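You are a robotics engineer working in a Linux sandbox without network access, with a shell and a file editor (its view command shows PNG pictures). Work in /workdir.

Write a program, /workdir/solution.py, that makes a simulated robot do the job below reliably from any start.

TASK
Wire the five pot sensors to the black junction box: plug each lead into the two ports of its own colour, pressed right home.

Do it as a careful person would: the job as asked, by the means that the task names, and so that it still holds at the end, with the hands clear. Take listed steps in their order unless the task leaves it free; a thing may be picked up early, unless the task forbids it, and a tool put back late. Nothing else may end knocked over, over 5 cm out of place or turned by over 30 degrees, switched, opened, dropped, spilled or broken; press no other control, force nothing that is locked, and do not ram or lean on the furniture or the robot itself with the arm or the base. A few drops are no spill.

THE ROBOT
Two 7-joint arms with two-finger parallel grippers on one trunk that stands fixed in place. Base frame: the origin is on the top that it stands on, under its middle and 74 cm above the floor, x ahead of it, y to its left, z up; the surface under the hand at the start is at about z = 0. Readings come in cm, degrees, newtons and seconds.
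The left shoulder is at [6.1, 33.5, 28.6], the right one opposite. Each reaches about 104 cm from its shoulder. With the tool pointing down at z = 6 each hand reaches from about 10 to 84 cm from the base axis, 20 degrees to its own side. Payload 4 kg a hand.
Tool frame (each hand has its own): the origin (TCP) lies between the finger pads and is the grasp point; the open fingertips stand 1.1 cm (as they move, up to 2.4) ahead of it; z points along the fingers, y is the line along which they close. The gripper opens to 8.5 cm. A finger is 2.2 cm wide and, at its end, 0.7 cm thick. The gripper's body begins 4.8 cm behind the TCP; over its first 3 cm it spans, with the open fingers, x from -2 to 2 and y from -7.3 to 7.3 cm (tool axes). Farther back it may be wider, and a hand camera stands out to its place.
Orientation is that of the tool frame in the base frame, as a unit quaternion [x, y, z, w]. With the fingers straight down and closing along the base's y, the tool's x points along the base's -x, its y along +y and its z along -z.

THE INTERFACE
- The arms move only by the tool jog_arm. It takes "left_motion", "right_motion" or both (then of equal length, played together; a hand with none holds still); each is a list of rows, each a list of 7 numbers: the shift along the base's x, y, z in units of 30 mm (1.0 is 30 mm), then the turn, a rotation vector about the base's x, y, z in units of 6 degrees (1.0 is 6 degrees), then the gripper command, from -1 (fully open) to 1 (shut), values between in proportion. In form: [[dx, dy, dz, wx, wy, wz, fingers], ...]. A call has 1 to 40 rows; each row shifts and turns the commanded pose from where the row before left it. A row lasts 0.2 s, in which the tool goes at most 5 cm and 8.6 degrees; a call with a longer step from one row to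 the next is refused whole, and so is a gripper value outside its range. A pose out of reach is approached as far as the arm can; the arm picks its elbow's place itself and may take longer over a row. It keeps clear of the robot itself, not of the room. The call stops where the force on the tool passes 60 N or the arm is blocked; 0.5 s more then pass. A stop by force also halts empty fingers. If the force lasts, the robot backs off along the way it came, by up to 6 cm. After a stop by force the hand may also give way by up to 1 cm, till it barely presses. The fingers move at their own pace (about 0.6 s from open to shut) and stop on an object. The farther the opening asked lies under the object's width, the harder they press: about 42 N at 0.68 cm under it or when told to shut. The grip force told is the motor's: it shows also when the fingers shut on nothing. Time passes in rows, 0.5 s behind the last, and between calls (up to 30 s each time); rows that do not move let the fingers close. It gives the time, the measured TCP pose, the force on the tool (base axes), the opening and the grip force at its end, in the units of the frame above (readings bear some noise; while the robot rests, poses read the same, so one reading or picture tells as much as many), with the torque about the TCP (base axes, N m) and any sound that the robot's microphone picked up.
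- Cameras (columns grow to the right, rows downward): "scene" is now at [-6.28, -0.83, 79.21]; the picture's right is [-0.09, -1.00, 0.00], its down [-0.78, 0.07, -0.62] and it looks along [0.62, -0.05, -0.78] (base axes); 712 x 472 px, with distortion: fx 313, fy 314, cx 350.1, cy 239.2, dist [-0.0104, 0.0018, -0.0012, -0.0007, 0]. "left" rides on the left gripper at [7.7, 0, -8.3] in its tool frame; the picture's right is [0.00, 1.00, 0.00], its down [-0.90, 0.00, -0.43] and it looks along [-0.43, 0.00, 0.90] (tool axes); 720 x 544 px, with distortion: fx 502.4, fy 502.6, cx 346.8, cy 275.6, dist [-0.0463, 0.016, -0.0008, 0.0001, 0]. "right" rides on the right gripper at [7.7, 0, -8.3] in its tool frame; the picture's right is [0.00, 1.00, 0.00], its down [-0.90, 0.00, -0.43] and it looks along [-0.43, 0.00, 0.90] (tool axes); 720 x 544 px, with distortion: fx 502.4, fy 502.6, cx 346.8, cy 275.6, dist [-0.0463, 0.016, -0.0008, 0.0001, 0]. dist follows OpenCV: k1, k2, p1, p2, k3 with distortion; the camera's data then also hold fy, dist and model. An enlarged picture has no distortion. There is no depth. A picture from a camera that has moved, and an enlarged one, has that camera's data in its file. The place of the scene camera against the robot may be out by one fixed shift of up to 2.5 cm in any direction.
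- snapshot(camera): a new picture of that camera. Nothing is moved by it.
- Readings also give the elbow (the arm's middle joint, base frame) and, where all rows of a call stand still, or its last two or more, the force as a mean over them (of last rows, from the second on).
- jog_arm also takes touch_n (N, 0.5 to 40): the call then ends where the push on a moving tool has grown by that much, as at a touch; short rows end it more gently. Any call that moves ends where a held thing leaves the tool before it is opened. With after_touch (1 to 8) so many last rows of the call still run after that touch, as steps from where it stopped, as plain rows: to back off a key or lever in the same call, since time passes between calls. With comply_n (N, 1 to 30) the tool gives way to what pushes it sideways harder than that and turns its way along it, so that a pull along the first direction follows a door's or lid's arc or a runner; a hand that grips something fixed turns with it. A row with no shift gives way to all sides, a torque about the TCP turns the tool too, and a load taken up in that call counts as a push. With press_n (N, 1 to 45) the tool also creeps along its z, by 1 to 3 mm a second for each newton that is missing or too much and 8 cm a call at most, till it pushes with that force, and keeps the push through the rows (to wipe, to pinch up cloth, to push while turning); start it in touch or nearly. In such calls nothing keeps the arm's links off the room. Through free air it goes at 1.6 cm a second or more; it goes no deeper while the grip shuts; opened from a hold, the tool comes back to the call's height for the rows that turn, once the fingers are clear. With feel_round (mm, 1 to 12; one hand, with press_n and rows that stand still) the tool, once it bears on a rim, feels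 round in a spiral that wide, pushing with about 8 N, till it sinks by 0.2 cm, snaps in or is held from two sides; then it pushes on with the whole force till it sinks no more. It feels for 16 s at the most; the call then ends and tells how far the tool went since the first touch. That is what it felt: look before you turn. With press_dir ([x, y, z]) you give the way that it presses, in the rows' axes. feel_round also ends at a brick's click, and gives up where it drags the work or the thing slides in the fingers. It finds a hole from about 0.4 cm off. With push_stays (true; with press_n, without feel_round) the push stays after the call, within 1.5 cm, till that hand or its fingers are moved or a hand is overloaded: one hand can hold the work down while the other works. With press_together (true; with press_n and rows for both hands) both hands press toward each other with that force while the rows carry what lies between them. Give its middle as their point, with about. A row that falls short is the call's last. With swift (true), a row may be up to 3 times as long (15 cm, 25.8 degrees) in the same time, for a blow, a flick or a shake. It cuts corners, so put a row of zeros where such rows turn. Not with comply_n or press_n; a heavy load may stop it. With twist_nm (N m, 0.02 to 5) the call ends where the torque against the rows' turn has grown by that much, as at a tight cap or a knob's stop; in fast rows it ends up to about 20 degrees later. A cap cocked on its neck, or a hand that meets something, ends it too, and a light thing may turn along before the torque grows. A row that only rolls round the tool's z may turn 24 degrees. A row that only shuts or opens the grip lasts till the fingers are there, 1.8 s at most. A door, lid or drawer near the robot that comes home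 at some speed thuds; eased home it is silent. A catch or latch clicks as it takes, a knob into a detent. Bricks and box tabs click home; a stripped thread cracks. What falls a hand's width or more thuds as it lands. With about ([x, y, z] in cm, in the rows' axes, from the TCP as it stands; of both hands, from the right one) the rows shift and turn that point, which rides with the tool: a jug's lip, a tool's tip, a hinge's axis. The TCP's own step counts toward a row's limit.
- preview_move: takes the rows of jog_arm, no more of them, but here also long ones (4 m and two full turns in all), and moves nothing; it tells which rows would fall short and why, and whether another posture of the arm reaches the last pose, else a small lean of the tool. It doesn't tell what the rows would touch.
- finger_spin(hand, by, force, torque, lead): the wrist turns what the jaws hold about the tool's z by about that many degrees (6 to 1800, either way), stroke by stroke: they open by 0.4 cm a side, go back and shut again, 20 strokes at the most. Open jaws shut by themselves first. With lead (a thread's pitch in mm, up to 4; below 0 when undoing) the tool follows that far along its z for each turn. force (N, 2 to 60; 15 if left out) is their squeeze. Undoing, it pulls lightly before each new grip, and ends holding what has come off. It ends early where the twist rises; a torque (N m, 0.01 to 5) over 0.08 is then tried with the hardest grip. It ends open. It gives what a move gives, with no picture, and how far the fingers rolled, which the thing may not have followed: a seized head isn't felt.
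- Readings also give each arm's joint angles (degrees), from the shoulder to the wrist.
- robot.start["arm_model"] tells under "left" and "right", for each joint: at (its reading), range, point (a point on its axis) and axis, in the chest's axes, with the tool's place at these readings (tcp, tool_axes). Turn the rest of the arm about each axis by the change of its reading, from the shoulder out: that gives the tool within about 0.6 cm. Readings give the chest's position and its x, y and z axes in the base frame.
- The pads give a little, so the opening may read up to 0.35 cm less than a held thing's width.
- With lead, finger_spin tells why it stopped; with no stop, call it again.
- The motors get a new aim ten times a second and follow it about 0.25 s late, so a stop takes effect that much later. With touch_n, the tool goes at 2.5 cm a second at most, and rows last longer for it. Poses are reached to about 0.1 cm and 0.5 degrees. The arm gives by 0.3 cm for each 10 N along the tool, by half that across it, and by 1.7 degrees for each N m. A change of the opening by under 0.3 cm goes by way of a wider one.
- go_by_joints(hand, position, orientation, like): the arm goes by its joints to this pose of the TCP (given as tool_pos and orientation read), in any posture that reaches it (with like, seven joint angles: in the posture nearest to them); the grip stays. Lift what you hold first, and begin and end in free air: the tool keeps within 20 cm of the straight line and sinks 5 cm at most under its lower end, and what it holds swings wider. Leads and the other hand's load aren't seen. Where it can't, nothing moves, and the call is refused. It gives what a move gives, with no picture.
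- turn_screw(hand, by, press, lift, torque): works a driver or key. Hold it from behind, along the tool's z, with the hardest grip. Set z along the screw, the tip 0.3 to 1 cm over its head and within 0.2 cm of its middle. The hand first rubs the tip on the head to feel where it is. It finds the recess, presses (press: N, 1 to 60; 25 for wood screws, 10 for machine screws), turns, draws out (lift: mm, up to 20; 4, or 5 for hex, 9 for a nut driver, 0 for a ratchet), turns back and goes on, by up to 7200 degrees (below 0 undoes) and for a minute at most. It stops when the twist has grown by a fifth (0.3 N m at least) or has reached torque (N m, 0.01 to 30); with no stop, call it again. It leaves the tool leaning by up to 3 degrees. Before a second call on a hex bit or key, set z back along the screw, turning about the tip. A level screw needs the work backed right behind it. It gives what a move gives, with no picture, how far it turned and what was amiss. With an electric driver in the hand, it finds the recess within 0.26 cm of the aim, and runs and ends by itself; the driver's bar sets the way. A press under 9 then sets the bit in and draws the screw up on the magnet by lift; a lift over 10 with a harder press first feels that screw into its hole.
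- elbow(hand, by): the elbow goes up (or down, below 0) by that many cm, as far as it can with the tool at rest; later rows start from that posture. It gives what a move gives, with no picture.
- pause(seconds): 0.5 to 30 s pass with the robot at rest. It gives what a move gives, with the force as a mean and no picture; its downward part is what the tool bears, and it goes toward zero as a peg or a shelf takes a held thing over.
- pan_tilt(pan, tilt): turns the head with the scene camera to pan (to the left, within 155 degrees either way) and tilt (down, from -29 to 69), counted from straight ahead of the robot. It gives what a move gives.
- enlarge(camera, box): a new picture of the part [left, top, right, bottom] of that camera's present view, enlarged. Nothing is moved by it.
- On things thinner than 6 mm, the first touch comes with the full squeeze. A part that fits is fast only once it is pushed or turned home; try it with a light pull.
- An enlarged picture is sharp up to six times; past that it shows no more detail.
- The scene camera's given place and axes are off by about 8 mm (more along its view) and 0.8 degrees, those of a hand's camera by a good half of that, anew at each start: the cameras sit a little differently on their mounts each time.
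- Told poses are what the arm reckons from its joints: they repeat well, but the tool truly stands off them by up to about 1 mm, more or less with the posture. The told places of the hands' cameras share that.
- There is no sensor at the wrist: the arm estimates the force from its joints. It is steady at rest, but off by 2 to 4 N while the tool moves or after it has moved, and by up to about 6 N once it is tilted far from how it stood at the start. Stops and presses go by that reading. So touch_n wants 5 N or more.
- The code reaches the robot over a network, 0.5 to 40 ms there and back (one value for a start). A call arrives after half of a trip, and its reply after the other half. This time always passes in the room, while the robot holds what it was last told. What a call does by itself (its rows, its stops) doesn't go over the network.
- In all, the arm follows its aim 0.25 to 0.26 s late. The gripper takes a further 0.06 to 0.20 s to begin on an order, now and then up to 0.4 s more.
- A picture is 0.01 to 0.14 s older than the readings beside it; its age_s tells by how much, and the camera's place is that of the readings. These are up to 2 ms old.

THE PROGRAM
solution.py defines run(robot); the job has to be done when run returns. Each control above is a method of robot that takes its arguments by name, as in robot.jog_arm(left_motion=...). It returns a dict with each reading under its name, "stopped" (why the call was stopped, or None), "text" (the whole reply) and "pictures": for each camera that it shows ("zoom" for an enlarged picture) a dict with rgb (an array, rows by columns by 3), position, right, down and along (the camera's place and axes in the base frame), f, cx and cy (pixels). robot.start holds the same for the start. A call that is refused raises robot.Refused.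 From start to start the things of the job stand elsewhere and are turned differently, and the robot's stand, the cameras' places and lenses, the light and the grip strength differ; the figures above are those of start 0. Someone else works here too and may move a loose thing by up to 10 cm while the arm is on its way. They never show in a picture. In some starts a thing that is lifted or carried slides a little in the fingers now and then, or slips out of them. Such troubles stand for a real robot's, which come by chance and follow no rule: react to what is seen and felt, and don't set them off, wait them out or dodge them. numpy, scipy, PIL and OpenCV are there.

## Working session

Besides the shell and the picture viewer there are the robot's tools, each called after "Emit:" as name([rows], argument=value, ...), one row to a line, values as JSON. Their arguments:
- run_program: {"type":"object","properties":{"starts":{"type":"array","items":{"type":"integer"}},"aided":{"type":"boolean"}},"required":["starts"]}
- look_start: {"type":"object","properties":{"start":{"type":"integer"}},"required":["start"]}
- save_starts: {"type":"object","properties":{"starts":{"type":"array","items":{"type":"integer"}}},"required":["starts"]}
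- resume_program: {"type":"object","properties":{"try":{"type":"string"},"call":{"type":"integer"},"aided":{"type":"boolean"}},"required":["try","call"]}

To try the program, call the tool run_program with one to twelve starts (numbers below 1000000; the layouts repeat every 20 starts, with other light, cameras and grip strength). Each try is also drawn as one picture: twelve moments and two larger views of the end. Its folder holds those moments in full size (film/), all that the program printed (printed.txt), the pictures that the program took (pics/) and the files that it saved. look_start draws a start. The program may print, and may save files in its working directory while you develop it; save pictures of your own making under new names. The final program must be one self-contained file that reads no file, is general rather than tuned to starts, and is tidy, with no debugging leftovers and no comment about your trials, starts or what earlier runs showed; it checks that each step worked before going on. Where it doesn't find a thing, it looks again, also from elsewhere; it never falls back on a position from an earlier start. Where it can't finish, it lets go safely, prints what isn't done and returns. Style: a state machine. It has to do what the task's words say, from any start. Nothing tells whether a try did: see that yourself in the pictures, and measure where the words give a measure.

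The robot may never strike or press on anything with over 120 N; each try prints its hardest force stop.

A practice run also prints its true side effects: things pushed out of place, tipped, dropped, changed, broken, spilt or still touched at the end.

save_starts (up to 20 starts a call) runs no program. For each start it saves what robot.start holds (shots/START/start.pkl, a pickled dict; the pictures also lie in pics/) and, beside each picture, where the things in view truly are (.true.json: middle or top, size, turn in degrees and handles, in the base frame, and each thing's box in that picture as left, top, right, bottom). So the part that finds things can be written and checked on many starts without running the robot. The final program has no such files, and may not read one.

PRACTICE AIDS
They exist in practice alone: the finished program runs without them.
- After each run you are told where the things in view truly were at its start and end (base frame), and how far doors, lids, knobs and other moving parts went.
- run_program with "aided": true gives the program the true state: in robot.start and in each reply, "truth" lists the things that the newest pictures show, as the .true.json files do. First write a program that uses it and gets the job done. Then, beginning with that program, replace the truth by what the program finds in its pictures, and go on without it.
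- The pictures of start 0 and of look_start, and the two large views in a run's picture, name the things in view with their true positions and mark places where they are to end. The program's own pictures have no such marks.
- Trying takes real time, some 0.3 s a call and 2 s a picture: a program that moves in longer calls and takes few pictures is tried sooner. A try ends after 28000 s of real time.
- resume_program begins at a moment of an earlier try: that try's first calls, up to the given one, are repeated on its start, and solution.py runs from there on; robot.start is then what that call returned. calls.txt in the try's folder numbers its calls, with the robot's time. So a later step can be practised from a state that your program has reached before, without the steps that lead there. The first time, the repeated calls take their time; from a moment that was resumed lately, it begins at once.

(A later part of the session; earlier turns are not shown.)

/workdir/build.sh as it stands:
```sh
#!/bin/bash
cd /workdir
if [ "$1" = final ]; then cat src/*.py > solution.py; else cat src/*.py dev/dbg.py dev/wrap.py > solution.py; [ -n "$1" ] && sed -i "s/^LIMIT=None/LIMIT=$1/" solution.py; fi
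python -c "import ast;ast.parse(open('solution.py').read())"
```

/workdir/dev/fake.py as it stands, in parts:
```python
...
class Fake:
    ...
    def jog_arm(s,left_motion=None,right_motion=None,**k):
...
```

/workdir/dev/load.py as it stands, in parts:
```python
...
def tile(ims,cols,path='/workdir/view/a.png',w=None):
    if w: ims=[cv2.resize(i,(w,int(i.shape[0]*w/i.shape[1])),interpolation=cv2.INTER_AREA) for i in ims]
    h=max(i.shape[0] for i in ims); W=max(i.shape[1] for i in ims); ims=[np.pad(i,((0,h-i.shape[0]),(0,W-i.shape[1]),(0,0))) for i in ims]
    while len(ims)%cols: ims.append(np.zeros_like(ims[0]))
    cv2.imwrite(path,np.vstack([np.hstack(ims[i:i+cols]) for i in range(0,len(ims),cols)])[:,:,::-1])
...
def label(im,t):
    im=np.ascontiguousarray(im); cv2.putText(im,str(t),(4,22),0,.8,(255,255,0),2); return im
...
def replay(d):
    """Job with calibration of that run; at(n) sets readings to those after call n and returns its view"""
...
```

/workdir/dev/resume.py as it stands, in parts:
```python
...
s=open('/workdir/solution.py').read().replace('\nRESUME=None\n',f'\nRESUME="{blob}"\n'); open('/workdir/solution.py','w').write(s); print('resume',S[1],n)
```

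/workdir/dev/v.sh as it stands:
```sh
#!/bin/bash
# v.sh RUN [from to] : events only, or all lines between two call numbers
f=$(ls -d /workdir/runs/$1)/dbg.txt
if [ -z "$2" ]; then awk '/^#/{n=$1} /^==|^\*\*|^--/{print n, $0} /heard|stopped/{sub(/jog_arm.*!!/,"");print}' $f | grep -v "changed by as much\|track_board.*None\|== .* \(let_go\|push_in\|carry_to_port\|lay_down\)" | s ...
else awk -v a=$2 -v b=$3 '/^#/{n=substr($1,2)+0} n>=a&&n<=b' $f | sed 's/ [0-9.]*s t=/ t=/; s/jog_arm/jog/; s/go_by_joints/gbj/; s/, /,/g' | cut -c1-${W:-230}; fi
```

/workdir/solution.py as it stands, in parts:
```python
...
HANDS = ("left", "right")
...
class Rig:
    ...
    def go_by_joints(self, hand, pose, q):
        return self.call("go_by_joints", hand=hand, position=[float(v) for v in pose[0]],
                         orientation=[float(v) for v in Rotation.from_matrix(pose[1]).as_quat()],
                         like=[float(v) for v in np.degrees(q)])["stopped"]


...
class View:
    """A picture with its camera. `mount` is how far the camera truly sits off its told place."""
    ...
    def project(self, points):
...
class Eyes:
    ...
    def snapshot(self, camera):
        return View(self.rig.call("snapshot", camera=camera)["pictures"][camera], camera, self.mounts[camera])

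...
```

```bash
cd /workdir; cat runs/015_start134/printed.txt | head -20; python -c "
import cv2;print(cv2.imread('runs/015_start134/film/04_174s.png').shape)"; for r in 120 122 123; do echo; echo $r; W=170 dev/v.sh 015_start$r | grep -v "line_up\|sweep_port\|plug_lag\|-- tip\| tip \|heard: snap\|felt round" | head -70; done
```

```text
green, carry_to_port: the move was stopped: stopped in row 8 (right hand): the force on the tool passed its limit at 183 N (the readings are from after the stop); the commanded pose is now the measured one
green, hand_over: the right hand does not hold the plug alone
green, hand_over: the right hand does not hold the plug alone
green, hand_over: the right hand does not hold the plug alone
green, hand_over: the right hand does not hold the plug alone
green, hand_over: the free plug does not stand still on its pin
green, hand_over: the free plug does not stand still on its pin
red, hand_over: the right hand does not hold the plug alone
red, hand_over: the right hand does not hold the plug alone
red, hand_over: the right hand does not hold the plug alone
red, hand_over: the right hand does not hold the plug alone
red, hand_over: the right hand does not hold the plug alone
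red, hand_over: the free plug does not stand still on its pin
Traceback (most recent call last):
  File "solution.py", line 1527, in run
    try: J.run()
         ~~~~~^^
  File "solution.py", line 879, in run
    state = state()
  File "solution.py", line 1480, in g
(400, 640, 3)

120
 None survey
#34 green pick_up
#42 green hand_over
#51 standing_plug[left] -> Plug([30.48 -2.46 2.28],[-0.12 0.04 -0.99]) T [30.4,-2.4,2.2]t13 [38.5,-5.0,36.3]t105
#60 green hand_over
#69 standing_plug[right] -> Plug([29.75 15.03 2.08],[ 0.09 -0.42 -0.9 ]) T [31.9,21.0,33.4]t50 [29.8,15.0,2.1]t25
#76 track_board[] -> False T [61.4,4.5,21.1]t15 [39.1,-11.6,16.9]t36
#83 [-0.1,-0.2,-0.47] 
#84 rock[left] -> None T [62.2,-5.2,5.4]t20 [39.1,-11.6,16.9]t36
#85 rock[left] -> None T [62.2,-4.7,5.2]t6 [39.1,-11.6,16.9]t36
#92 track_board[] -> False T [62.1,-4.6,5.2]t4 [45.2,5.2,18.9]t0
#103 red pick_up
#111 red hand_over
#121 standing_plug[right] -> Plug([32.41 16.82 2.25],[ 0.21 -0.02 -0.98]) T [38.2,17.9,36.9]t90 [32.5,16.8,2.2]t11
#130 red hand_over
#139 standing_plug[left] -> Plug([27.98 0.53 2.06],[ 0.36 0.26 -0.9 ]) T [28.0,0.7,2.1]t23 [26.2,-3.1,33.3]t42
#147 track_board[] -> False T [60.9,9.1,21.3]t3 [38.8,-6.9,16.9]t42
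#162 track_board[] -> False T [61.7,0.2,5.2]t3 [47.1,-6.0,18.9]t7
#173 white pick_up
#181 white hand_over
#191 standing_plug[right] -> None T [38.2,17.9,36.9]t91 [33.6,14.1,2.2]t19
#198 standing_plug[right] -> Plug([33.5 14.09 2.18],[-0.21 0.24 -0.95]) T [38.2,17.9,36.4]t91 [33.6,14.1,2.2]t19
#207 white hand_over
#216 standing_plug[left] -> None T [28.5,1.0,2.7]t23 [26.1,-3.0,33.3]t37
#223 standing_plug[left] -> Plug([28.67 1.04 2.89],[ 0.35 0.23 -0.91]) T [28.5,0.7,2.7]t23 [26.1,-3.0,33.0]t37
#230 standing_plug[left] -> Plug([28.35 0.72 1.99],[ 0.45 0.22 -0.86]) T [28.3,0.8,2.0]t32 [26.1,-3.0,31.9]t37
#237 standing_plug[left] -> Plug([28.49 0.78 2.08],[ 0.37 0.21 -0.9 ]) T [28.5,0.8,2.1]t25 [26.0,-3.0,32.6]t37
#244 track_board[] -> False T [60.6,13.9,21.3]t1 [38.4,-2.4,16.8]t37
#258 track_board[] -> False T [61.3,4.7,5.1]t0 [44.1,16.1,18.9]t2
#269 yellow pick_up
#278 yellow hand_over
#288 standing_plug[left] -> Plug([31.55 -1.86 2.3 ],[ 0.05 0.02 -1. ]) T [31.5,-1.9,2.3]t8 [38.5,-5.0,36.8]t94
#297 yellow hand_over
#306 standing_plug[right] -> Plug([29.58 15.23 2.16],[ 0.23 -0.26 -0.94]) T [31.9,20.8,33.3]t40 [29.6,15.3,2.1]t21
#313 track_board[] -> False T [60.1,18.2,21.1]t6 [37.9,2.2,16.9]t39
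#327 track_board[] -> False T [60.9,9.1,5.2]t4 [45.9,-1.5,19.0]t4
#338 blue pick_up
#346 blue hand_over
#356 standing_plug[left] -> Plug([32.3 -3.53 2.28],[-0.06 -0.12 -0.99]) T [32.3,-3.5,2.3]t3 [38.5,-5.0,36.9]t90
#365 blue hand_over
#374 standing_plug[right] -> Plug([30. 15.87 2.23],[ 0.19 -0.15 -0.97]) T [31.9,21.0,33.5]t39 [30.1,15.9,2.2]t15
#380 the head leant on something,up to 146812 N | stopped in row 1: the simulation cannot go on; the commanded pose is now the measured one
#380 ** carry_to_port raised Trouble: the move was stopped: stopped in row 1: the simulation cannot go on; the commanded pose is now the measured one
** carry_to_port raised Trouble: the move was stopped: stopped in row 1: the simulation cannot go on; the commanded pose is now the measured one
#380 blue recover

122
 None survey
#34 green pick_up
#42 green hand_over
#51 standing_plug[left] -> Plug([32.23 -3.03 2.27],[ 0.12 -0.1 -0.99]) T [32.3,-3.0,2.3]t8 [38.5,-5.0,36.9]t94
#60 green hand_over
#69 standing_plug[right] -> Plug([29.63 15.55 2.18],[ 0.15 -0.28 -0.95]) T [31.9,21.1,33.6]t41 [29.7,15.5,2.2]t19
#76 track_board[] -> False T [59.9,18.8,21.2]t7 [40.6,-0.8,16.8]t35
#90 track_board[] -> False T [62.2,9.9,5.2]t3 [43.9,16.7,18.9]t1
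#101 red pick_up
#109 red hand_over
#119 standing_plug[right] -> Plug([31.81 15.79 2.23],[ 0.24 0.03 -0.97]) T [38.3,17.9,36.8]t96 [31.9,15.7,2.2]t11
#128 red hand_over
#137 standing_plug[left] -> Plug([28.12 0.51 2.15],[ 0.31 0.18 -0.93]) T [28.2,0.8,2.3]t20 [26.0,-3.0,33.5]t37
#144 track_board[] -> False T [58.7,23.6,21.3]t1 [39.3,3.7,17.0]t38
#158 track_board[] -> False T [61.0,14.5,5.1]t1 [47.5,6.0,19.0]t4
#169 white pick_up
#177 white hand_over
#187 standing_plug[right] -> Plug([30.53 13.98 2.29],[ 0.07 -0.09 -0.99]) T [38.2,17.9,36.9]t96 [30.6,14.0,2.3]t8
#196 white hand_over
#205 standing_plug[left] -> None T [28.4,0.5,2.5]t20 [26.0,-2.9,33.4]t39
#212 standing_plug[left] -> Plug([28.65 1.28 2.8 ],[ 0.3 0.19 -0.93]) T [28.6,1.0,2.5]t21 [26.0,-2.9,32.9]t39
#219 standing_plug[left] -> None T [28.3,0.8,2.0]t33 [25.9,-3.0,32.0]t39
#226 standing_plug[left] -> Plug([28.22 0.72 1.92],[ 0.45 0.31 -0.83]) T [28.3,0.8,2.0]t33 [26.0,-3.0,31.6]t39
#233 standing_plug[left] -> Plug([28.38 0.85 2.04],[ 0.38 0.26 -0.89]) T [28.5,1.0,2.1]t28 [26.0,-3.1,32.3]t39
#240 track_board[] -> False T [57.7,28.1,21.2]t2 [38.5,8.6,16.8]t39
#254 track_board[] -> False T [59.8,18.8,5.1]t0 [40.8,27.2,19.0]t4
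#265 yellow pick_up
#274 yellow hand_over
#284 standing_plug[left] -> Plug([32.23 -3.6 2.25],[ 0.11 -0.17 -0.98]) T [38.6,-5.0,36.9]t94 [32.3,-3.5,2.2]t11
#293 yellow hand_over
#302 standing_plug[right] -> None T [30.0,16.6,2.2]t15 [31.9,21.0,33.6]t40
#309 standing_plug[right] -> Plug([29.83 16.63 2.23],[ 0.19 -0.15 -0.97]) T [30.0,16.6,2.2]t15 [31.9,20.9,33.1]t40
#316 track_board[] -> False T [37.1,12.6,16.5]t40 [55.8,31.1,21.4]t26
#317 stopped in row 1 (left hand): the held thing left the tool; the commanded pose is now the measured one
#317 ** carry_to_port raised Trouble: the move was stopped: stopped in row 1 (left hand): the held thing left the tool; the commanded pose is now the measured one
** carry_to_port raised Trouble: the move was stopped: stopped in row 1 (left hand): the held thing left the tool; the commanded pose is now the measured one
#317 yellow recover
#321 yellow hand_over
#331 standing_plug[left] -> Plug([30.85 -4.9 2.12],[-0.38 0.09 -0.92]) T [30.9,-4.8,2.1]t24
#334 ** hand_over raised Trouble: the left hand does not hold the plug alone
#334 yellow recover
#338 yellow hand_over
#348 standing_plug[left] -> Plug([31.28 -4.58 2.12],[-0.37 0.11 -0.92]) T [31.4,-4.6,2.1]t23
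#351 ** hand_over raised Trouble: the left hand does not hold the plug alone
#351 yellow recover
#355 yellow set_down
#359 yellow pick_up
#359 yellow search
#366 yellow pick_up
#374 yellow hand_over
#383 standing_plug[left] -> Plug([34.06 -0.36 3.14],[ 0.62 0.01 -0.79]) T [33.8,-0.9,2.9]t37 [38.5,-4.9,37.0]t87
#390 standing_plug[left] -> Plug([33.3 -0.79 1.85],[ 0.58 -0.15 -0.8 ]) T [33.4,-0.8,1.8]t42 [38.5,-5.0,35.4]t87
#397 standing_plug[left] -> None T [33.7,-1.0,1.9]t36 [38.5,-5.1,36.1]t87
#404 standing_plug[left] -> Plug([33.62 -1.05 1.96],[ 0.49 -0.17 -0.85]) T [33.7,-1.0,1.9]t36 [38.4,-5.1,35.8]t87
#411 standing_plug[left] -> Plug([33.77 -0.75 2.52],[ 0.55 -0.07 -0.83]) T [33.7,-1.0,2.3]t37 [38.5,-5.0,36.5]t87
#412 ** hand_over raised Trouble: the free plug does not stand still on its pin
#412 yellow recover
#416 yellow hand_over
#426 standing_plug[left] -> None T [33.7,-0.9,2.8]t37 [38.4,-5.0,37.0]t87
#433 standing_plug[left] -> Plug([33.75 -0.77 3.03],[ 0.51 -0.16 -0.85]) T [33.7,-0.9,2.8]t37 [38.5,-5.0,36.6]t87
#440 standing_plug[left] -> Plug([33.02 -0.76 1.79],[ 0.6 -0.17 -0.78]) T [33.1,-0.8,1.7]t44 [38.5,-5.1,35.1]t87
#447 standing_plug[left] -> Plug([33.31 -1. 1.91],[ 0.55 -0.05 -0.83]) T [33.4,-1.0,1.9]t37 [38.4,-5.1,36.0]t87
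#454 standing_plug[left] -> Plug([33.83 -0.6 2.9 ],[ 0.53 -0.13 -0.84]) T [33.8,-0.9,2.6]t37 [38.4,-5.0,36.8]t87
#455 ** hand_over raised Trouble: the free plug does not stand still on its pin
#455 yellow recover
#459 yellow set_down
#463 yellow pick_up
#463 yellow search
#470 yellow pick_up
#478 yellow hand_over

123
 None survey
#34 green pick_up
#42 green hand_over
#51 standing_plug[left] -> Plug([32.9 -2.36 2.27],[ 0.03 -0.15 -0.99]) T [32.8,-2.2,2.3]t8 [38.5,-4.9,36.9]t93
#60 green hand_over
#69 standing_plug[right] -> None T [31.9,21.0,33.4]t38 [29.3,15.9,2.1]t21
#76 standing_plug[right] -> Plug([29.12 15.99 2.1 ],[ 0.29 -0.28 -0.91]) T [31.9,21.0,33.0]t38 [29.2,16.0,2.1]t25
#83 track_board[] -> False T [59.7,4.2,21.1]t3 [34.3,-6.7,16.9]t39
#97 track_board[] -> False T [58.3,-4.9,5.1]t2 [43.6,6.6,18.9]t4
#108 red pick_up
#116 red hand_over
#126 standing_plug[right] -> Plug([31.82 16.53 2.27],[ 0.14 0.08 -0.99]) T [31.8,16.5,2.3]t6 [38.5,18.0,36.5]t76
#135 red hand_over
#144 standing_plug[left] -> Plug([29.77 -0.28 2.55],[ 0.4 -0.01 -0.92]) T [25.9,-3.0,33.5]t38 [29.7,-0.1,2.6]t22
#151 standing_plug[left] -> Plug([29.82 -0.06 2.64],[ 0.34 -0.1 -0.94]) T [25.9,-3.0,32.7]t38 [29.7,-0.1,2.6]t22
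#158 standing_plug[left] -> None T [25.8,-3.0,32.0]t38 [29.2,0.0,2.0]t28
#165 standing_plug[left] -> Plug([29.18 -0.03 2.01],[ 0.48 -0.09 -0.87]) T [25.9,-3.0,31.5]t38 [29.0,0.0,2.0]t32
#168 ** hand_over raised Trouble: the left hand does not hold the plug alone
#168 red recover
#174 red hand_over
#184 standing_plug[left] -> None T [25.9,-2.9,33.5]t38 [29.4,-1.7,2.4]t22
#191 standing_plug[left] -> Plug([29.39 -0.12 2.15],[ 0.3 -0.18 -0.94]) T [25.8,-3.0,33.0]t38 [29.3,0.0,2.1]t23
#194 ** hand_over raised Trouble: the left hand does not hold the plug alone
#194 red recover
#200 red set_down
#204 red pick_up
#204 red search
#211 red pick_up
#214 ** pick_up raised Trouble: the right hand cannot reach [34. -5. 14.]
#214 red recover
#217 red pick_up
#217 ** pick_up raised Trouble: the right hand cannot reach [34. -5. 14.]
#217 red recover
#218 red pick_up
#218 ** pick_up raised Trouble: the right hand cannot reach [34. -5. 14.]
#218 red recover
#219 red pick_up
#219 ** pick_up raised Trouble: the right hand cannot reach [34. -5. 14.]
#219 red recover
#220 red pick_up
#220 ** pick_up raised Trouble: the right hand cannot reach [34. -5. 14.]
#220 red recover
#221 white pick_up
#228 white hand_over
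#238 standing_plug[right] -> Plug([32.07 16.59 2.24],[ 0.15 0.16 -0.98]) T [32.1,16.5,2.2]t10 [38.5,18.0,36.8]t101
#244 stopped in row 12 (left hand): the arm was blocked; the commanded pose is now the measured one
#244 ** lay_down raised Trouble: the move was stopped: stopped in row 12 (left hand): the arm was blocked; the commanded pose is now the measured one
** lay_down raised Trouble: the move was stopped: stopped in row 12 (left hand): the arm was blocked; the commanded pose is now the measured one
#244 white recover
#247 stopped in row 6 (left hand): the arm was blocked; the commanded pose is now the measured one
#247 ** lay_down raised Trouble: the move was stopped: stopped in row 6 (left hand): the arm was blocked; the commanded pose is now the measured one
** lay_down raised Trouble: the move was stopped: stopped in row 6 (left hand): the arm was blocked; the commanded pose is now the measured one
#247 white recover
#250 white set_down
#251 stopped in row 28 (left hand): the arm was blocked; the commanded pose is now the measured one
#251 ** set_down raised Trouble: the move was stopped: stopped in row 28 (left hand): the arm was blocked; the commanded pose is now the measured one
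** set_down raised Trouble: the move was stopped: stopped in row 28 (left hand): the arm was blocked; the commanded pose is now the measured one
#251 white recover
#255 left hand out of reach,approached as far as the arm can: row 4 (row 4: joint 4 at its end (1 is at the shoulder); short by 1.9 cm and 0.0 degrees) | stopped in row 4
#255 ** lay_down raised Trouble: the move was stopped: stopped in row 4 (left hand): the arm was blocked; the commanded pose is now the measured one
** lay_down raised Trouble: the move was stopped: stopped in row 4 (left hand): the arm was blocked; the commanded pose is now the measured one
#255 white recover
#259 left hand out of reach,approached as far as the arm can: row 3 (row 3: joint 4 at its end (1 is at the shoulder); short by 2.3 cm and 0.0 degrees) | stopped in row 4
#259 ** lay_down raised Trouble: the move was stopped: stopped in row 4 (left hand): the arm was blocked; the commanded pose is now the measured one
** lay_down raised Trouble: the move was stopped: stopped in row 4 (left hand): the arm was blocked; the commanded pose is now the measured one
#259 white recover
#260 white set_down
#261 the left upper arm leant on something,up to 83 N | hardest press of base,trunk or arm so far: 53 N | stopped in row 4 (left hand): the arm was blocked (upper arm on 
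#261 ** set_down raised Trouble: the move was stopped: stopped in row 4 (left hand): the arm was blocked (upper arm on something outside); the commanded pose is now the m
** set_down raised Trouble: the move was stopped: stopped in row 4 (left hand): the arm was blocked (upper arm on something outside); the commanded pose is now the measur
```

View /workdir/runs/015_start134/film/04_174s.png

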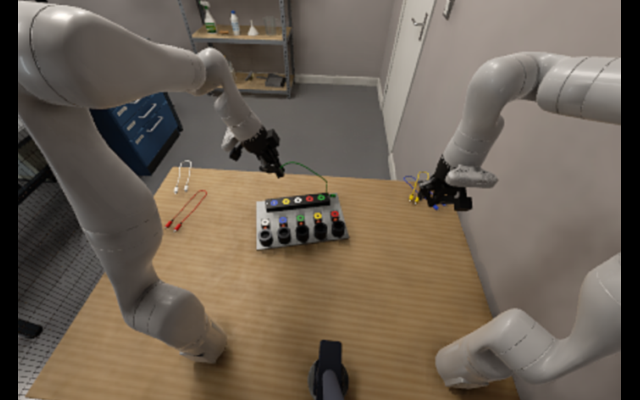

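```bash
cd /workdir; ls runs | sed 's/_start.*//' | uniq -c | tr '\n' ' '
```

```text
      1 002       1 003       1 004       1 005       1 006       1 007       1 008       4 010       8 011       4 012       6 013       6 014       8 015 
```

```bash
cd /workdir; for r in 122 123 126 127 131 134; do echo $r; grep -B1 "does not hold" runs/015_start$r/dbg.txt | grep -o "^#[0-9]* \|w[0-9.]*/[0-9.]*" | tr '\n' ' '; echo; done; python - <<'E'
import pickle
for r in (120,122,123,126,127,130,131,134):
    c=pickle.load(open(f'/workdir/runs/015_start{r}/cal.pkl','rb')); print(r,round(c['wall'],1),[round(float(v),1) for v in c['board']],{h:(list(s[0][:2]),s[1]) for h,s in c['stands'].items()})
E
```

```text
122
#334  w0.0/0.1 #351  w0.0/0.0 #594  w0.0/0.1 
123
#168  w0.0/28.0 #194  w0.19/42.1 
126

127
#161  w0.0/18.7 #180  w0.32/19.3 
131
#175  w0.0/33.0 
134
#99  w0.0/0.0 #117  w0.0/0.1 #181  w0.0/0.0 #199  w0.0/0.0 #330  w0.0/0.1 #347  w0.0/0.0 #382  w0.0/0.1 #399  w0.0/0.1 #462  w0.0/0.1 Traceback (most recent call last):
  File "<stdin>", line 3, in <module>
FileNotFoundError: [Errno 2] No such file or directory: '/workdir/runs/015_start120/cal.pkl'
```

```bash
cd /workdir; W=200 dev/v.sh 015_start134 76 99 | grep -v enlarge; echo; W=200 dev/v.sh 015_start122 310 334 | grep -v enlarge
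```

```text
#76 pause t=163.1
#77 jog t=168.6 R[34.09,5.23,20.95] F[-0.7,-1.1,-0.1] w0.0/0.1 J[46,23,-3,98,-10,52,137]
#78 gbj t=173.6 R[36.01,-24.01,30.01] F[0.2,0.0,-0.4] w0.0/0.0 J[-50,12,-77,104,12,73,150]
#79 jog t=177.3 L[32.98,28.0,43.47] F[1.0,-0.1,-1.3] w1.45/22.5 J[26,-6,14,88,2,97,-108]
== green hand_over held={'left': 'Plug([ 0.58 -0.    1.86],[ 0.57 -0.    0.82])'}
#80 jog t=182.8 R[36.02,-24.01,30.01] F[-0.1,0.0,0.3] w0.0/0.1 J[-50,12,-77,104,12,73,150]
#81 gbj t=188.3 R[24.06,10.22,12.97] F[1.0,-0.8,-0.6] w0.0/0.2 J[56,29,-31,123,81,34,68]
#82 gbj t=189.8 L[31.77,20.29,40.07] F[-0.2,0.1,1.4] w1.45/22.8 J[24,-4,-1,93,0,91,-106]
#83 jog t=191.8 L[31.78,20.38,36.88] F[0.8,-1.0,0.2] w1.45/22.6 J[24,-4,-1,99,0,85,-105]
#84 jog t=194.9 L[31.77,20.38,35.31] F[1.2,-0.5,0.2] w1.45/22.6 J[24,-3,-2,101,0,82,-105]
#86 jog t=196.2 R[31.44,8.41,10.69] F[0.2,-1.7,-0.7] w0.0/0.0 J[50,32,-25,128,111,30,47]
#88 jog t=197.2 R[28.58,14.04,8.32] F[0.4,-1.5,-0.5] w0.0/0.0 J[58,39,-25,121,105,36,48]
-- standing_plug['right'] -> None TRUTH [31.7,16.6,2.2]t15 [31.9,20.9,33.4]t41
#90 jog t=198.6 R[24.08,10.13,13.08] F[1.1,-0.5,-0.2] w0.0/0.0 J[57,28,-29,124,81,33,67]
#91 jog t=199.9 L[31.77,20.37,34.85] F[0.6,-1.5,-0.6] w1.45/22.9 J[24,-3,-2,102,0,81,-106]
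#93 jog t=201.2 R[31.52,8.39,10.8] F[-0.4,-1.5,-0.4] w0.0/0.0 J[50,32,-24,128,110,30,48]
#95 jog t=202.6 R[28.54,14.07,8.25] F[-0.2,-1.3,-0.9] w0.0/0.1 J[58,39,-25,121,106,35,48]
-- standing_plug['right'] -> Plug([31.72 16.58  2.25],[-0.14 -0.14 -0.98]) TRUTH [31.8,16.5,2.2]t14 [31.9,20.9,33.0]t41
#97 jog t=204.3 R[29.96,15.29,8.79] F[-0.3,-0.6,0.5] w0.0/0.0 J[49,41,-32,107,69,35,91]
#98 jog t=206.0 R[31.65,16.45,4.18] F[-0.5,-1.8,-0.4] w0.0/0.0 J[51,47,-27,105,76,31,86]
#99 jog t=211.5 R[31.65,16.44,4.22] F[-0.6,-1.7,-0.7] w0.0/0.0 J[51,46,-27,106,76,31,86]
** hand_over raised Trouble: the right hand does not hold the plug alone
== green recover held={'left': 'Plug([ 0.58 -0.    1.86],[ 0.57 -0.    0.82])'}

#310 jog t=574.0 R[26.15,15.26,7.94] F[-1.0,-1.4,-0.6] w4.01/0.1 J[72,44,-23,114,91,50,60]
#311 jog t=575.8 R[29.05,16.59,4.02] F[-1.6,0.4,-1.7] w4.01/0.0 J[70,50,-20,111,96,48,57]
#312 jog t=576.9 R[29.06,16.62,4.05] F[-2.0,0.5,-0.5] w1.41/28.0 J[70,50,-20,111,96,48,57]
#313 jog t=578.5 R[24.07,10.1,12.98] F[-1.9,1.5,-1.7] w1.41/27.7 J[57,28,-30,124,81,33,67]
#314 gbj t=583.3 R[30.96,3.04,17.02] F[-0.7,0.1,-0.8] w1.41/27.5 J[56,26,0,100,0,54,125]
== yellow carry_to_port held={'left': 'Plug([0.59 0.   1.85],[ 0.57 -0.    0.82])','right': 'Plug([ 0.68 -0.    1.86],[ 0.57 -0.    0.82])'}
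#315 jog t=586.0 L[55.6,31.72,23.17] F[-11.1,-14.1,4.3] w1.44/28.0 J[-7,31,20,92,-47,74,-59] R[37.73,12.68,18.43] F[8.2,11.4,-6.0] w1.41/27.9 J[55,41,1,69,-1,73,127]
#316 snapshot 1.9s
-- track_board[] -> False TRUTH [37.1,12.6,16.5]t40 [55.8,31.1,21.4]t26
#317 jog t=588.6 L[68.26,65.27,11.49] F[-2.4,-0.6,-10.2] w0.0/0.0 J[-16,45,17,89,-29,14,-65] !! stopped in row 1 (left hand): the held thing left the tool; the commanded pose is now the measured one
** carry_to_port raised Trouble: the move was stopped: stopped in row 1 (left hand): the held thing left the tool; the commanded pose is now the measured one
== yellow recover held={'left': 'Plug([0.59 0.   1.85],[ 0.57 -0.    0.82])','right': 'Plug([ 0.68 -0.    1.86],[ 0.57 -0.    0.82])'}
#318 pause t=590.1
#319 jog t=595.7 L[69.94,65.77,21.27] F[-0.2,-0.1,0.9] w0.0/0.1 J[-16,38,17,88,-29,14,-65]
#320 gbj t=599.6 L[39.98,47.97,30.0] F[-0.3,-0.4,-1.9] w0.0/0.1 J[-66,16,-55,96,14,75,-71]
#321 jog t=606.9 R[33.0,-28.04,43.53] F[-0.9,0.0,1.0] w1.41/27.8 J[24,-5,12,88,1,98,169]
== yellow hand_over held={'right': 'Plug([ 0.68 -0.    1.86],[ 0.57 -0.    0.82])'}
#322 jog t=612.5 L[39.98,47.99,29.99] F[-0.4,-0.8,-1.0] w0.0/0.1 J[-66,16,-55,96,14,75,-71]
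#323 gbj t=617.1 L[33.34,5.67,13.01] F[-0.8,-1.7,-2.9] w0.0/0.1 J[23,25,2,124,-52,40,-53]
#324 gbj t=620.1 R[26.62,-2.98,40.1] F[-1.2,-0.6,1.1] w1.41/28.1 J[55,7,-1,82,0,91,125]
#325 jog t=622.0 R[26.57,-3.01,36.9] F[-1.2,0.2,2.0] w1.41/27.7 J[54,7,-1,88,0,85,124]
#326 jog t=625.4 R[26.56,-2.99,35.33] F[-1.2,1.7,1.3] w1.41/27.9 J[54,7,-2,90,0,83,124]
#328 jog t=626.7 L[37.07,-1.42,10.7] F[-0.9,-3.1,-1.9] w0.0/0.3 J[24,35,-3,115,-59,39,-50]
#330 jog t=627.8 L[30.87,-1.26,8.34] F[-2.4,-2.6,-1.7] w0.0/0.0 J[22,35,-11,127,-74,29,-35]
-- standing_plug['left'] -> Plug([30.85 -4.9   2.12],[-0.38  0.09 -0.92]) TRUTH [30.9,-4.8,2.1]t24
#332 jog t=629.5 L[34.01,-2.1,7.54] F[-0.2,-3.0,-4.0] w0.0/0.1 J[27,46,3,102,-50,59,-71]
#333 jog t=631.2 L[31.69,-4.6,3.91] F[-0.4,-3.0,-3.0] w0.0/0.1 J[30,50,0,104,-54,53,-68]
#334 jog t=636.8 L[31.72,-4.59,3.94] F[-0.8,-2.7,-2.3] w0.0/0.1 J[30,50,0,104,-54,53,-68]
** hand_over raised Trouble: the left hand does not hold the plug alone
== yellow recover held={'right': 'Plug([ 0.68 -0.    1.86],[ 0.57 -0.    0.82])'}
```

```bash
cd /workdir; sed -n 74,76p runs/015_start134/calls.txt | cut -c1-300; ls runs/015_start120; for r in 122 123 126 127 130 131 134; do python - <<E
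import pickle
r=$r
c=pickle.load(open(f'/workdir/runs/015_start{r}/cal.pkl','rb')); print(r,round(c['wall'],1),[round(float(v),1) for v in c['board']],{h:([float(v) for v in s[0][:2]],s[1]) for h,s in c['stands'].items()})
E
done; W=200 dev/v.sh 015_start120 374 380; W=200 dev/v.sh 015_start127 | grep -B3 "held thing left" | head -8; cat dev/resume.py
```

```text
74 159.7 s go_by_joints
75 161.6 s jog_arm
76 163.1 s pause
calls.txt
dbg.txt
film
film.png
pics
printed.txt
solution.py
122 -49.0 [52.8, 16.9, 14.6] {'left': ([31.0, -3.0], -105), 'right': ([31.0, 16.0], 40)}
123 -41.0 [52.7, 5.4, -8.3] {'left': ([31.0, -3.0], -105), 'right': ([31.0, 16.0], 40)}
126 -45.8 [53.4, -0.7, 5.2] {'left': ([31.0, -3.0], -105), 'right': ([31.0, 16.0], 40)}
127 -44.0 [53.2, 10.0, 7.5] {'left': ([31.0, -3.0], -105), 'right': ([31.0, 16.0], 40)}
130 -38.0 [41.5, 15.0, -1.5] {}
131 -69.0 [50.4, -2.5, -24.5] {'left': ([28.0, -3.0], -120), 'right': ([31.0, 16.0], 40)}
134 -49.0 [49.9, 13.2, 12.9] {'left': ([31.0, -3.0], -105), 'right': ([31.0, 16.0], 40)}
#374 enlarge 1.2s
-- standing_plug['right'] -> Plug([30.   15.87  2.23],[ 0.19 -0.15 -0.97]) TRUTH [31.9,21.0,33.5]t39 [30.1,15.9,2.2]t15
#375 jog t=702.7 R[26.15,14.58,7.88] F[-0.9,2.9,-0.4] w4.09/0.0 J[72,44,-22,115,91,50,58]
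#376 jog t=704.4 R[29.3,15.79,4.07] F[-0.2,2.8,-1.1] w4.09/0.1 J[69,49,-20,112,97,48,56]
#377 jog t=705.3 R[29.3,15.79,4.06] F[-0.6,2.8,-1.1] w1.48/42.2 J[69,49,-20,112,97,48,56]
#378 jog t=706.8 R[24.08,10.22,12.99] F[-0.9,1.3,-1.2] w1.48/42.5 J[57,28,-29,123,81,33,68]
#379 gbj t=711.6 R[30.99,3.02,17.01] F[0.4,0.9,-1.8] w1.48/42.6 J[56,26,2,100,-1,54,126]
== blue carry_to_port held={'left': 'Plug([ 0.64 -0.    1.89],[ 0.57 -0.    0.82])','right': 'Plug([0.67 0.   1.84],[0.57 0.   0.82])'}
#380 jog t=713.9 L[175.86,61.64,54.91] F[-9422537.0,4987359.8,-10535034.0] w44.83/55.2 J[-25274,4583,4957,-718,12752,15565,-873] R[212.47,21.87,101.23] F[-369888.8,-405215.3,2661262.8] w3.36/54.5 J[-3
** carry_to_port raised Trouble: the move was stopped: stopped in row 1: the simulation cannot go on; the commanded pose is now the measured one
== blue recover held={'left': 'Plug([ 0.64 -0.    1.89],[ 0.57 -0.    0.82])','right': 'Plug([0.67 0.   1.84],[0.57 0.   0.82])'}
#593 track_board[] -> True T [36.7,7.8,16.6]t39 [58.8,23.8,21.2]t41
#595 track_board[] -> True T [37.0,8.4,16.8]t39 [58.5,25.1,22.8]t63
#597 track_board[] -> False T [37.0,7.6,16.8]t38 [58.3,24.6,22.8]t64
#598 stopped in row 8 (left hand): the held thing left the tool; the commanded pose is now the measured one
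#598 ** carry_to_port raised Trouble: the move was stopped: stopped in row 8 (left hand): the held thing left the tool; the commanded pose is now the measured one
** carry_to_port raised Trouble: the move was stopped: stopped in row 8 (left hand): the held thing left the tool; the commanded pose is now the measured one
# python dev/resume.py RUN CALL [state]  -> embeds that moment into solution.py (run build.sh first)
import sys,pickle,glob,zlib,base64
d=glob.glob(f'/workdir/runs/{sys.argv[1]}')[0]; n=int(sys.argv[2])
start,L=pickle.load(open(d+'/log.pkl','rb')); base=pickle.load(open(d+'/cal.pkl','rb')).get('base',0)
S=[s for s in pickle.load(open(d+'/states.pkl','rb')) if s[0]==n][-1]
start=dict(start); start.pop('truth',None); start['pictures']={k:dict(p,rgb=p['rgb'].shape) for k,p in start['pictures'].items()}
r=[r for _,_,r in L[:n-base] if 'left_tool_pos' in r][-1]; start['_reading']={k:v for k,v in r.items() if k not in('pictures','truth')}
blob=base64.b64encode(zlib.compress(pickle.dumps((start,n,sys.argv[3] if len(sys.argv)>3 else S[1],S[2])))).decode()
s=open('/workdir/solution.py').read().replace('\nRESUME=None\n',f'\nRESUME="{blob}"\n'); open('/workdir/solution.py','w').write(s); print('resume',S[1],n)
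```

```bash
cd /workdir/dev; python - <<'E'
from load import *
J,L,at=replay('015_start122')
ims=[label(at(n).rgb,n) for n in (302,309,316)]
ims.append(cv2.imread('/workdir/runs/015_start122/film/'+sorted(os.listdir('/workdir/runs/015_start122/film'))[7])[:,:,::-1])
print(sorted(os.listdir('/workdir/runs/015_start122/film')))
tile(ims,2,w=600)
E
```

```text
['00_0s.png', '01_43s.png', '02_84s.png', '03_127s.png', '04_183s.png', '05_265s.png', '06_332s.png', '07_469s.png', '08_651s.png', '09_809s.png', '10_949s.png', '11_1083s.png']
```

View /workdir/view/a.png

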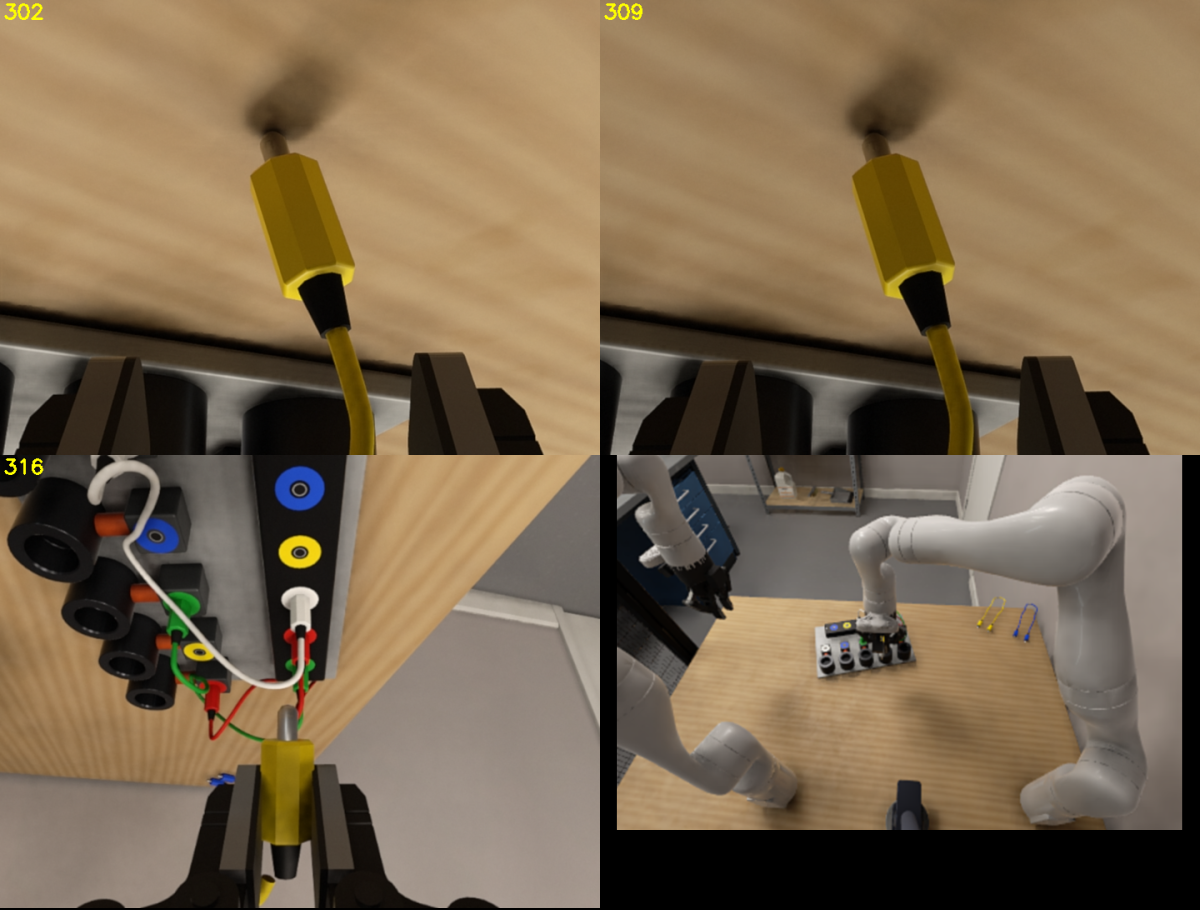

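```bash
cd /workdir; cat > dev/film.py <<'E'
# python dev/film.py RUN FROM TO CHUNK [cams] -> solution.py replays calls FROM+1..TO with pictures (use with resume_program call=FROM)
import sys,pickle,glob
d=glob.glob(f'/workdir/runs/{sys.argv[1]}')[0]; a,b,ch=map(int,sys.argv[2:5]); cams=sys.argv[5:] or ['scene']
start,L=pickle.load(open(d+'/log.pkl','rb'))
calls=[(n,c,k) for n,(c,k,r) in enumerate(L,1) if a<n<=b and c in('jog_arm','go_by_joints')]
src=''.join(open(f).read() for f in sorted(glob.glob('/workdir/src/[a-d]*.py')))
open('/workdir/solution.py','w').write(src+f'''
CALLS={calls!r}
def run(robot):
    sc=View(robot.snapshot(camera='scene')['pictures']['scene'],'scene',np.zeros(6)); i=[0]
    def shoot(tag,r):
        print(tag,r['left_tool_pos'],r['right_tool_pos'],r['left_wrist_force'],r['right_wrist_force'],r['stopped'])
        for cam in {cams!r}:
            if cam=='scene':
                px=sc.project(np.array([np.array(r[h+'_tool_pos'])+[0,0,z] for h in HANDS for z in (-4,16)]))
                mid=(px.max(0)+px.min(0))/2; half=min(max(((px.max(0)-px.min(0))/2+25)/sc.size),0.49)*sc.size
                mid=np.clip(mid,half+1,sc.size-half-1)
                p=robot.enlarge(camera='scene',box=[int(v) for v in (*(mid-half),*(mid+half))])['pictures']['zoom']
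            else: p=robot.snapshot(camera=cam)['pictures'][cam]
            cv2.imwrite(f'f{{i[0]:02d}}_{{tag}}_{{cam}}.png',p['rgb'][:,:,::-1])
        i[0]+=1
    for n,c,k in CALLS:
        if c=='jog_arm':
            N=len(k.get('left_motion') or k['right_motion'])
            for f in range(0,N,{ch}):
                r=robot.jog_arm(**{{a:(v[f:f+{ch}] if a.endswith('motion') else v) for a,v in k.items()}}); shoot(f'{{n}}.{{f}}',r)
                if r['stopped']: return
        else: shoot(n,robot.go_by_joints(**k))
''')
E
python dev/film.py 015_start134 71 75 3 scene left right; grep -c . solution.py
```

```text
254
```

Emit:
resume_program(try="015_start134", call=71, aided=true)

```text
start 134: the program ran to its end; ended at 165 s after 29 calls; force stops 0; side effects: green lead sensor is still touched; green lead box is still touched; green lead is still touched; picture: runs/016_start134/film.png
truly, at the start (base frame, cm): red lead middle [53.4, 57.1, 0.3]; red plug middle [42.3, 57.8, 0.7], turned 78.0 degrees; red plug middle [43.3, 61.7, 0.7], turned 78.0 degrees; yellow lead middle [73.8, -36.3, 0.5]; yellow plug middle [63.4, -32.8, 0.7], turned 51.0 degrees; yellow plug middle [64.5, -30.6, 0.7], turned -21.0 degrees; green lead middle [39.8, -30.0, 0.3]; green plug middle [39.4, -19.0, 0.7], turned -7.0 degrees; green plug middle [43.4, -19.6, 0.7], turned -7.0 degrees; blue lead middle [70.8, -35.3, 0.3]; blue plug middle [62.9, -43.1, 0.7], turned 123.0 degrees; blue plug middle [60.5, -39.5, 0.7], turned 123.0 degrees; white lead middle [71.5, 67.7, 0.3]; white plug middle [61.6, 62.6, 0.7], turned 109.0 degrees; white plug middle [60.5, 66.4, 0.7], turned 109.0 degrees; sensor bar middle [49.9, 13.1, 2.7], turned 103.0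 degrees
truly, at the end (base frame, cm): red lead middle [53.4, 57.1, 0.3]; red plug middle [42.3, 57.8, 0.7], turned 78.0 degrees; yellow lead middle [73.8, -36.3, 0.5]; yellow plug middle [63.4, -32.8, 0.7], turned 51.0 degrees; yellow plug middle [64.5, -30.6, 0.7], turned -21.0 degrees; green lead middle [46.4, 0.1, 26.4]; green plug middle [36.9, -4.2, 17.2], turned -57.0 degrees; green plug middle [56.9, 13.0, 21.7], turned 11.0 degrees; blue lead middle [70.8, -35.3, 0.3]; blue plug middle [62.9, -43.1, 0.7], turned 123.0 degrees; blue plug middle [60.5, -39.5, 0.7], turned 123.0 degrees; white lead middle [71.5, 67.7, 0.3]; white plug middle [61.6, 62.6, 0.7], turned 109.0 degrees; white plug middle [60.5, 66.4, 0.7], turned 109.0 degrees; sensor bar middle [49.9, 13.1, 2.7], turned 103.0 degrees
72.0 [31.81, 20.36, 35.36] [30.32, 15.86, 4.07] [0.4, -0.4, 0.6] [0.3, -1.8, -0.5] None
73.0 [31.8, 20.37, 35.36] [26.34, 13.17, 11.01] [0.7, 0.0, 0.4] [1.1, -0.7, -1.0] None
73.3 [31.81, 20.36, 35.37] [24.11, 10.27, 13.01] [0.2, -0.4, 0.5] [0.3, -1.5, -0.6] None
74 [31.81, 20.35, 35.35] [30.99, 2.99, 17.01] [0.2, -0.1, 0.5] [-0.9, -0.3, 0.8] None
75.0 [39.1, 22.29, 31.68] [32.92, -0.53, 18.92] [0.4, -7.5, 0.1] [0.1, 5.0, -0.8] None
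75.3 [49.53, 17.83, 26.53] [35.78, -2.75, 18.85] [-3.3, -7.1, 1.8] [2.5, 3.8, -0.8] None
75.6 [56.43, 14.78, 23.14] [37.66, -4.19, 18.68] [-4.9, -6.5, 2.4] [4.0, 5.5, -2.6] None
```

```bash
cd /workdir/dev; ls ../runs/016_start134 | tr '\n' ' '; python - <<'E'
from load import *
fs=sorted(glob.glob('/workdir/runs/016_start134/f0*_scene.png'))
tile([label(cv2.imread(f)[:,:,::-1],f.split('/')[-1][4:-10]) for f in fs[1:]],3,w=520)
fs=sorted(glob.glob('/workdir/runs/016_start134/f0*_left.png'))
tile([label(cv2.imread(f)[:,:,::-1],f.split('/')[-1][4:-9]) for f in fs[1:]],3,w=480,path='/workdir/view/b.png')
E
```

```text
calls.txt f00_72.0_left.png f00_72.0_right.png f00_72.0_scene.png f01_73.0_left.png f01_73.0_right.png f01_73.0_scene.png f02_73.3_left.png f02_73.3_right.png f02_73.3_scene.png f03_74_left.png f03_74_right.png f03_74_scene.png f04_75.0_left.png f04_75.0_right.png f04_75.0_scene.png f05_75.3_left.png f05_75.3_right.png f05_75.3_scene.png f06_75.6_left.png f06_75.6_right.png f06_75.6_scene.png film film.png pics printed.txt solution.py 
```

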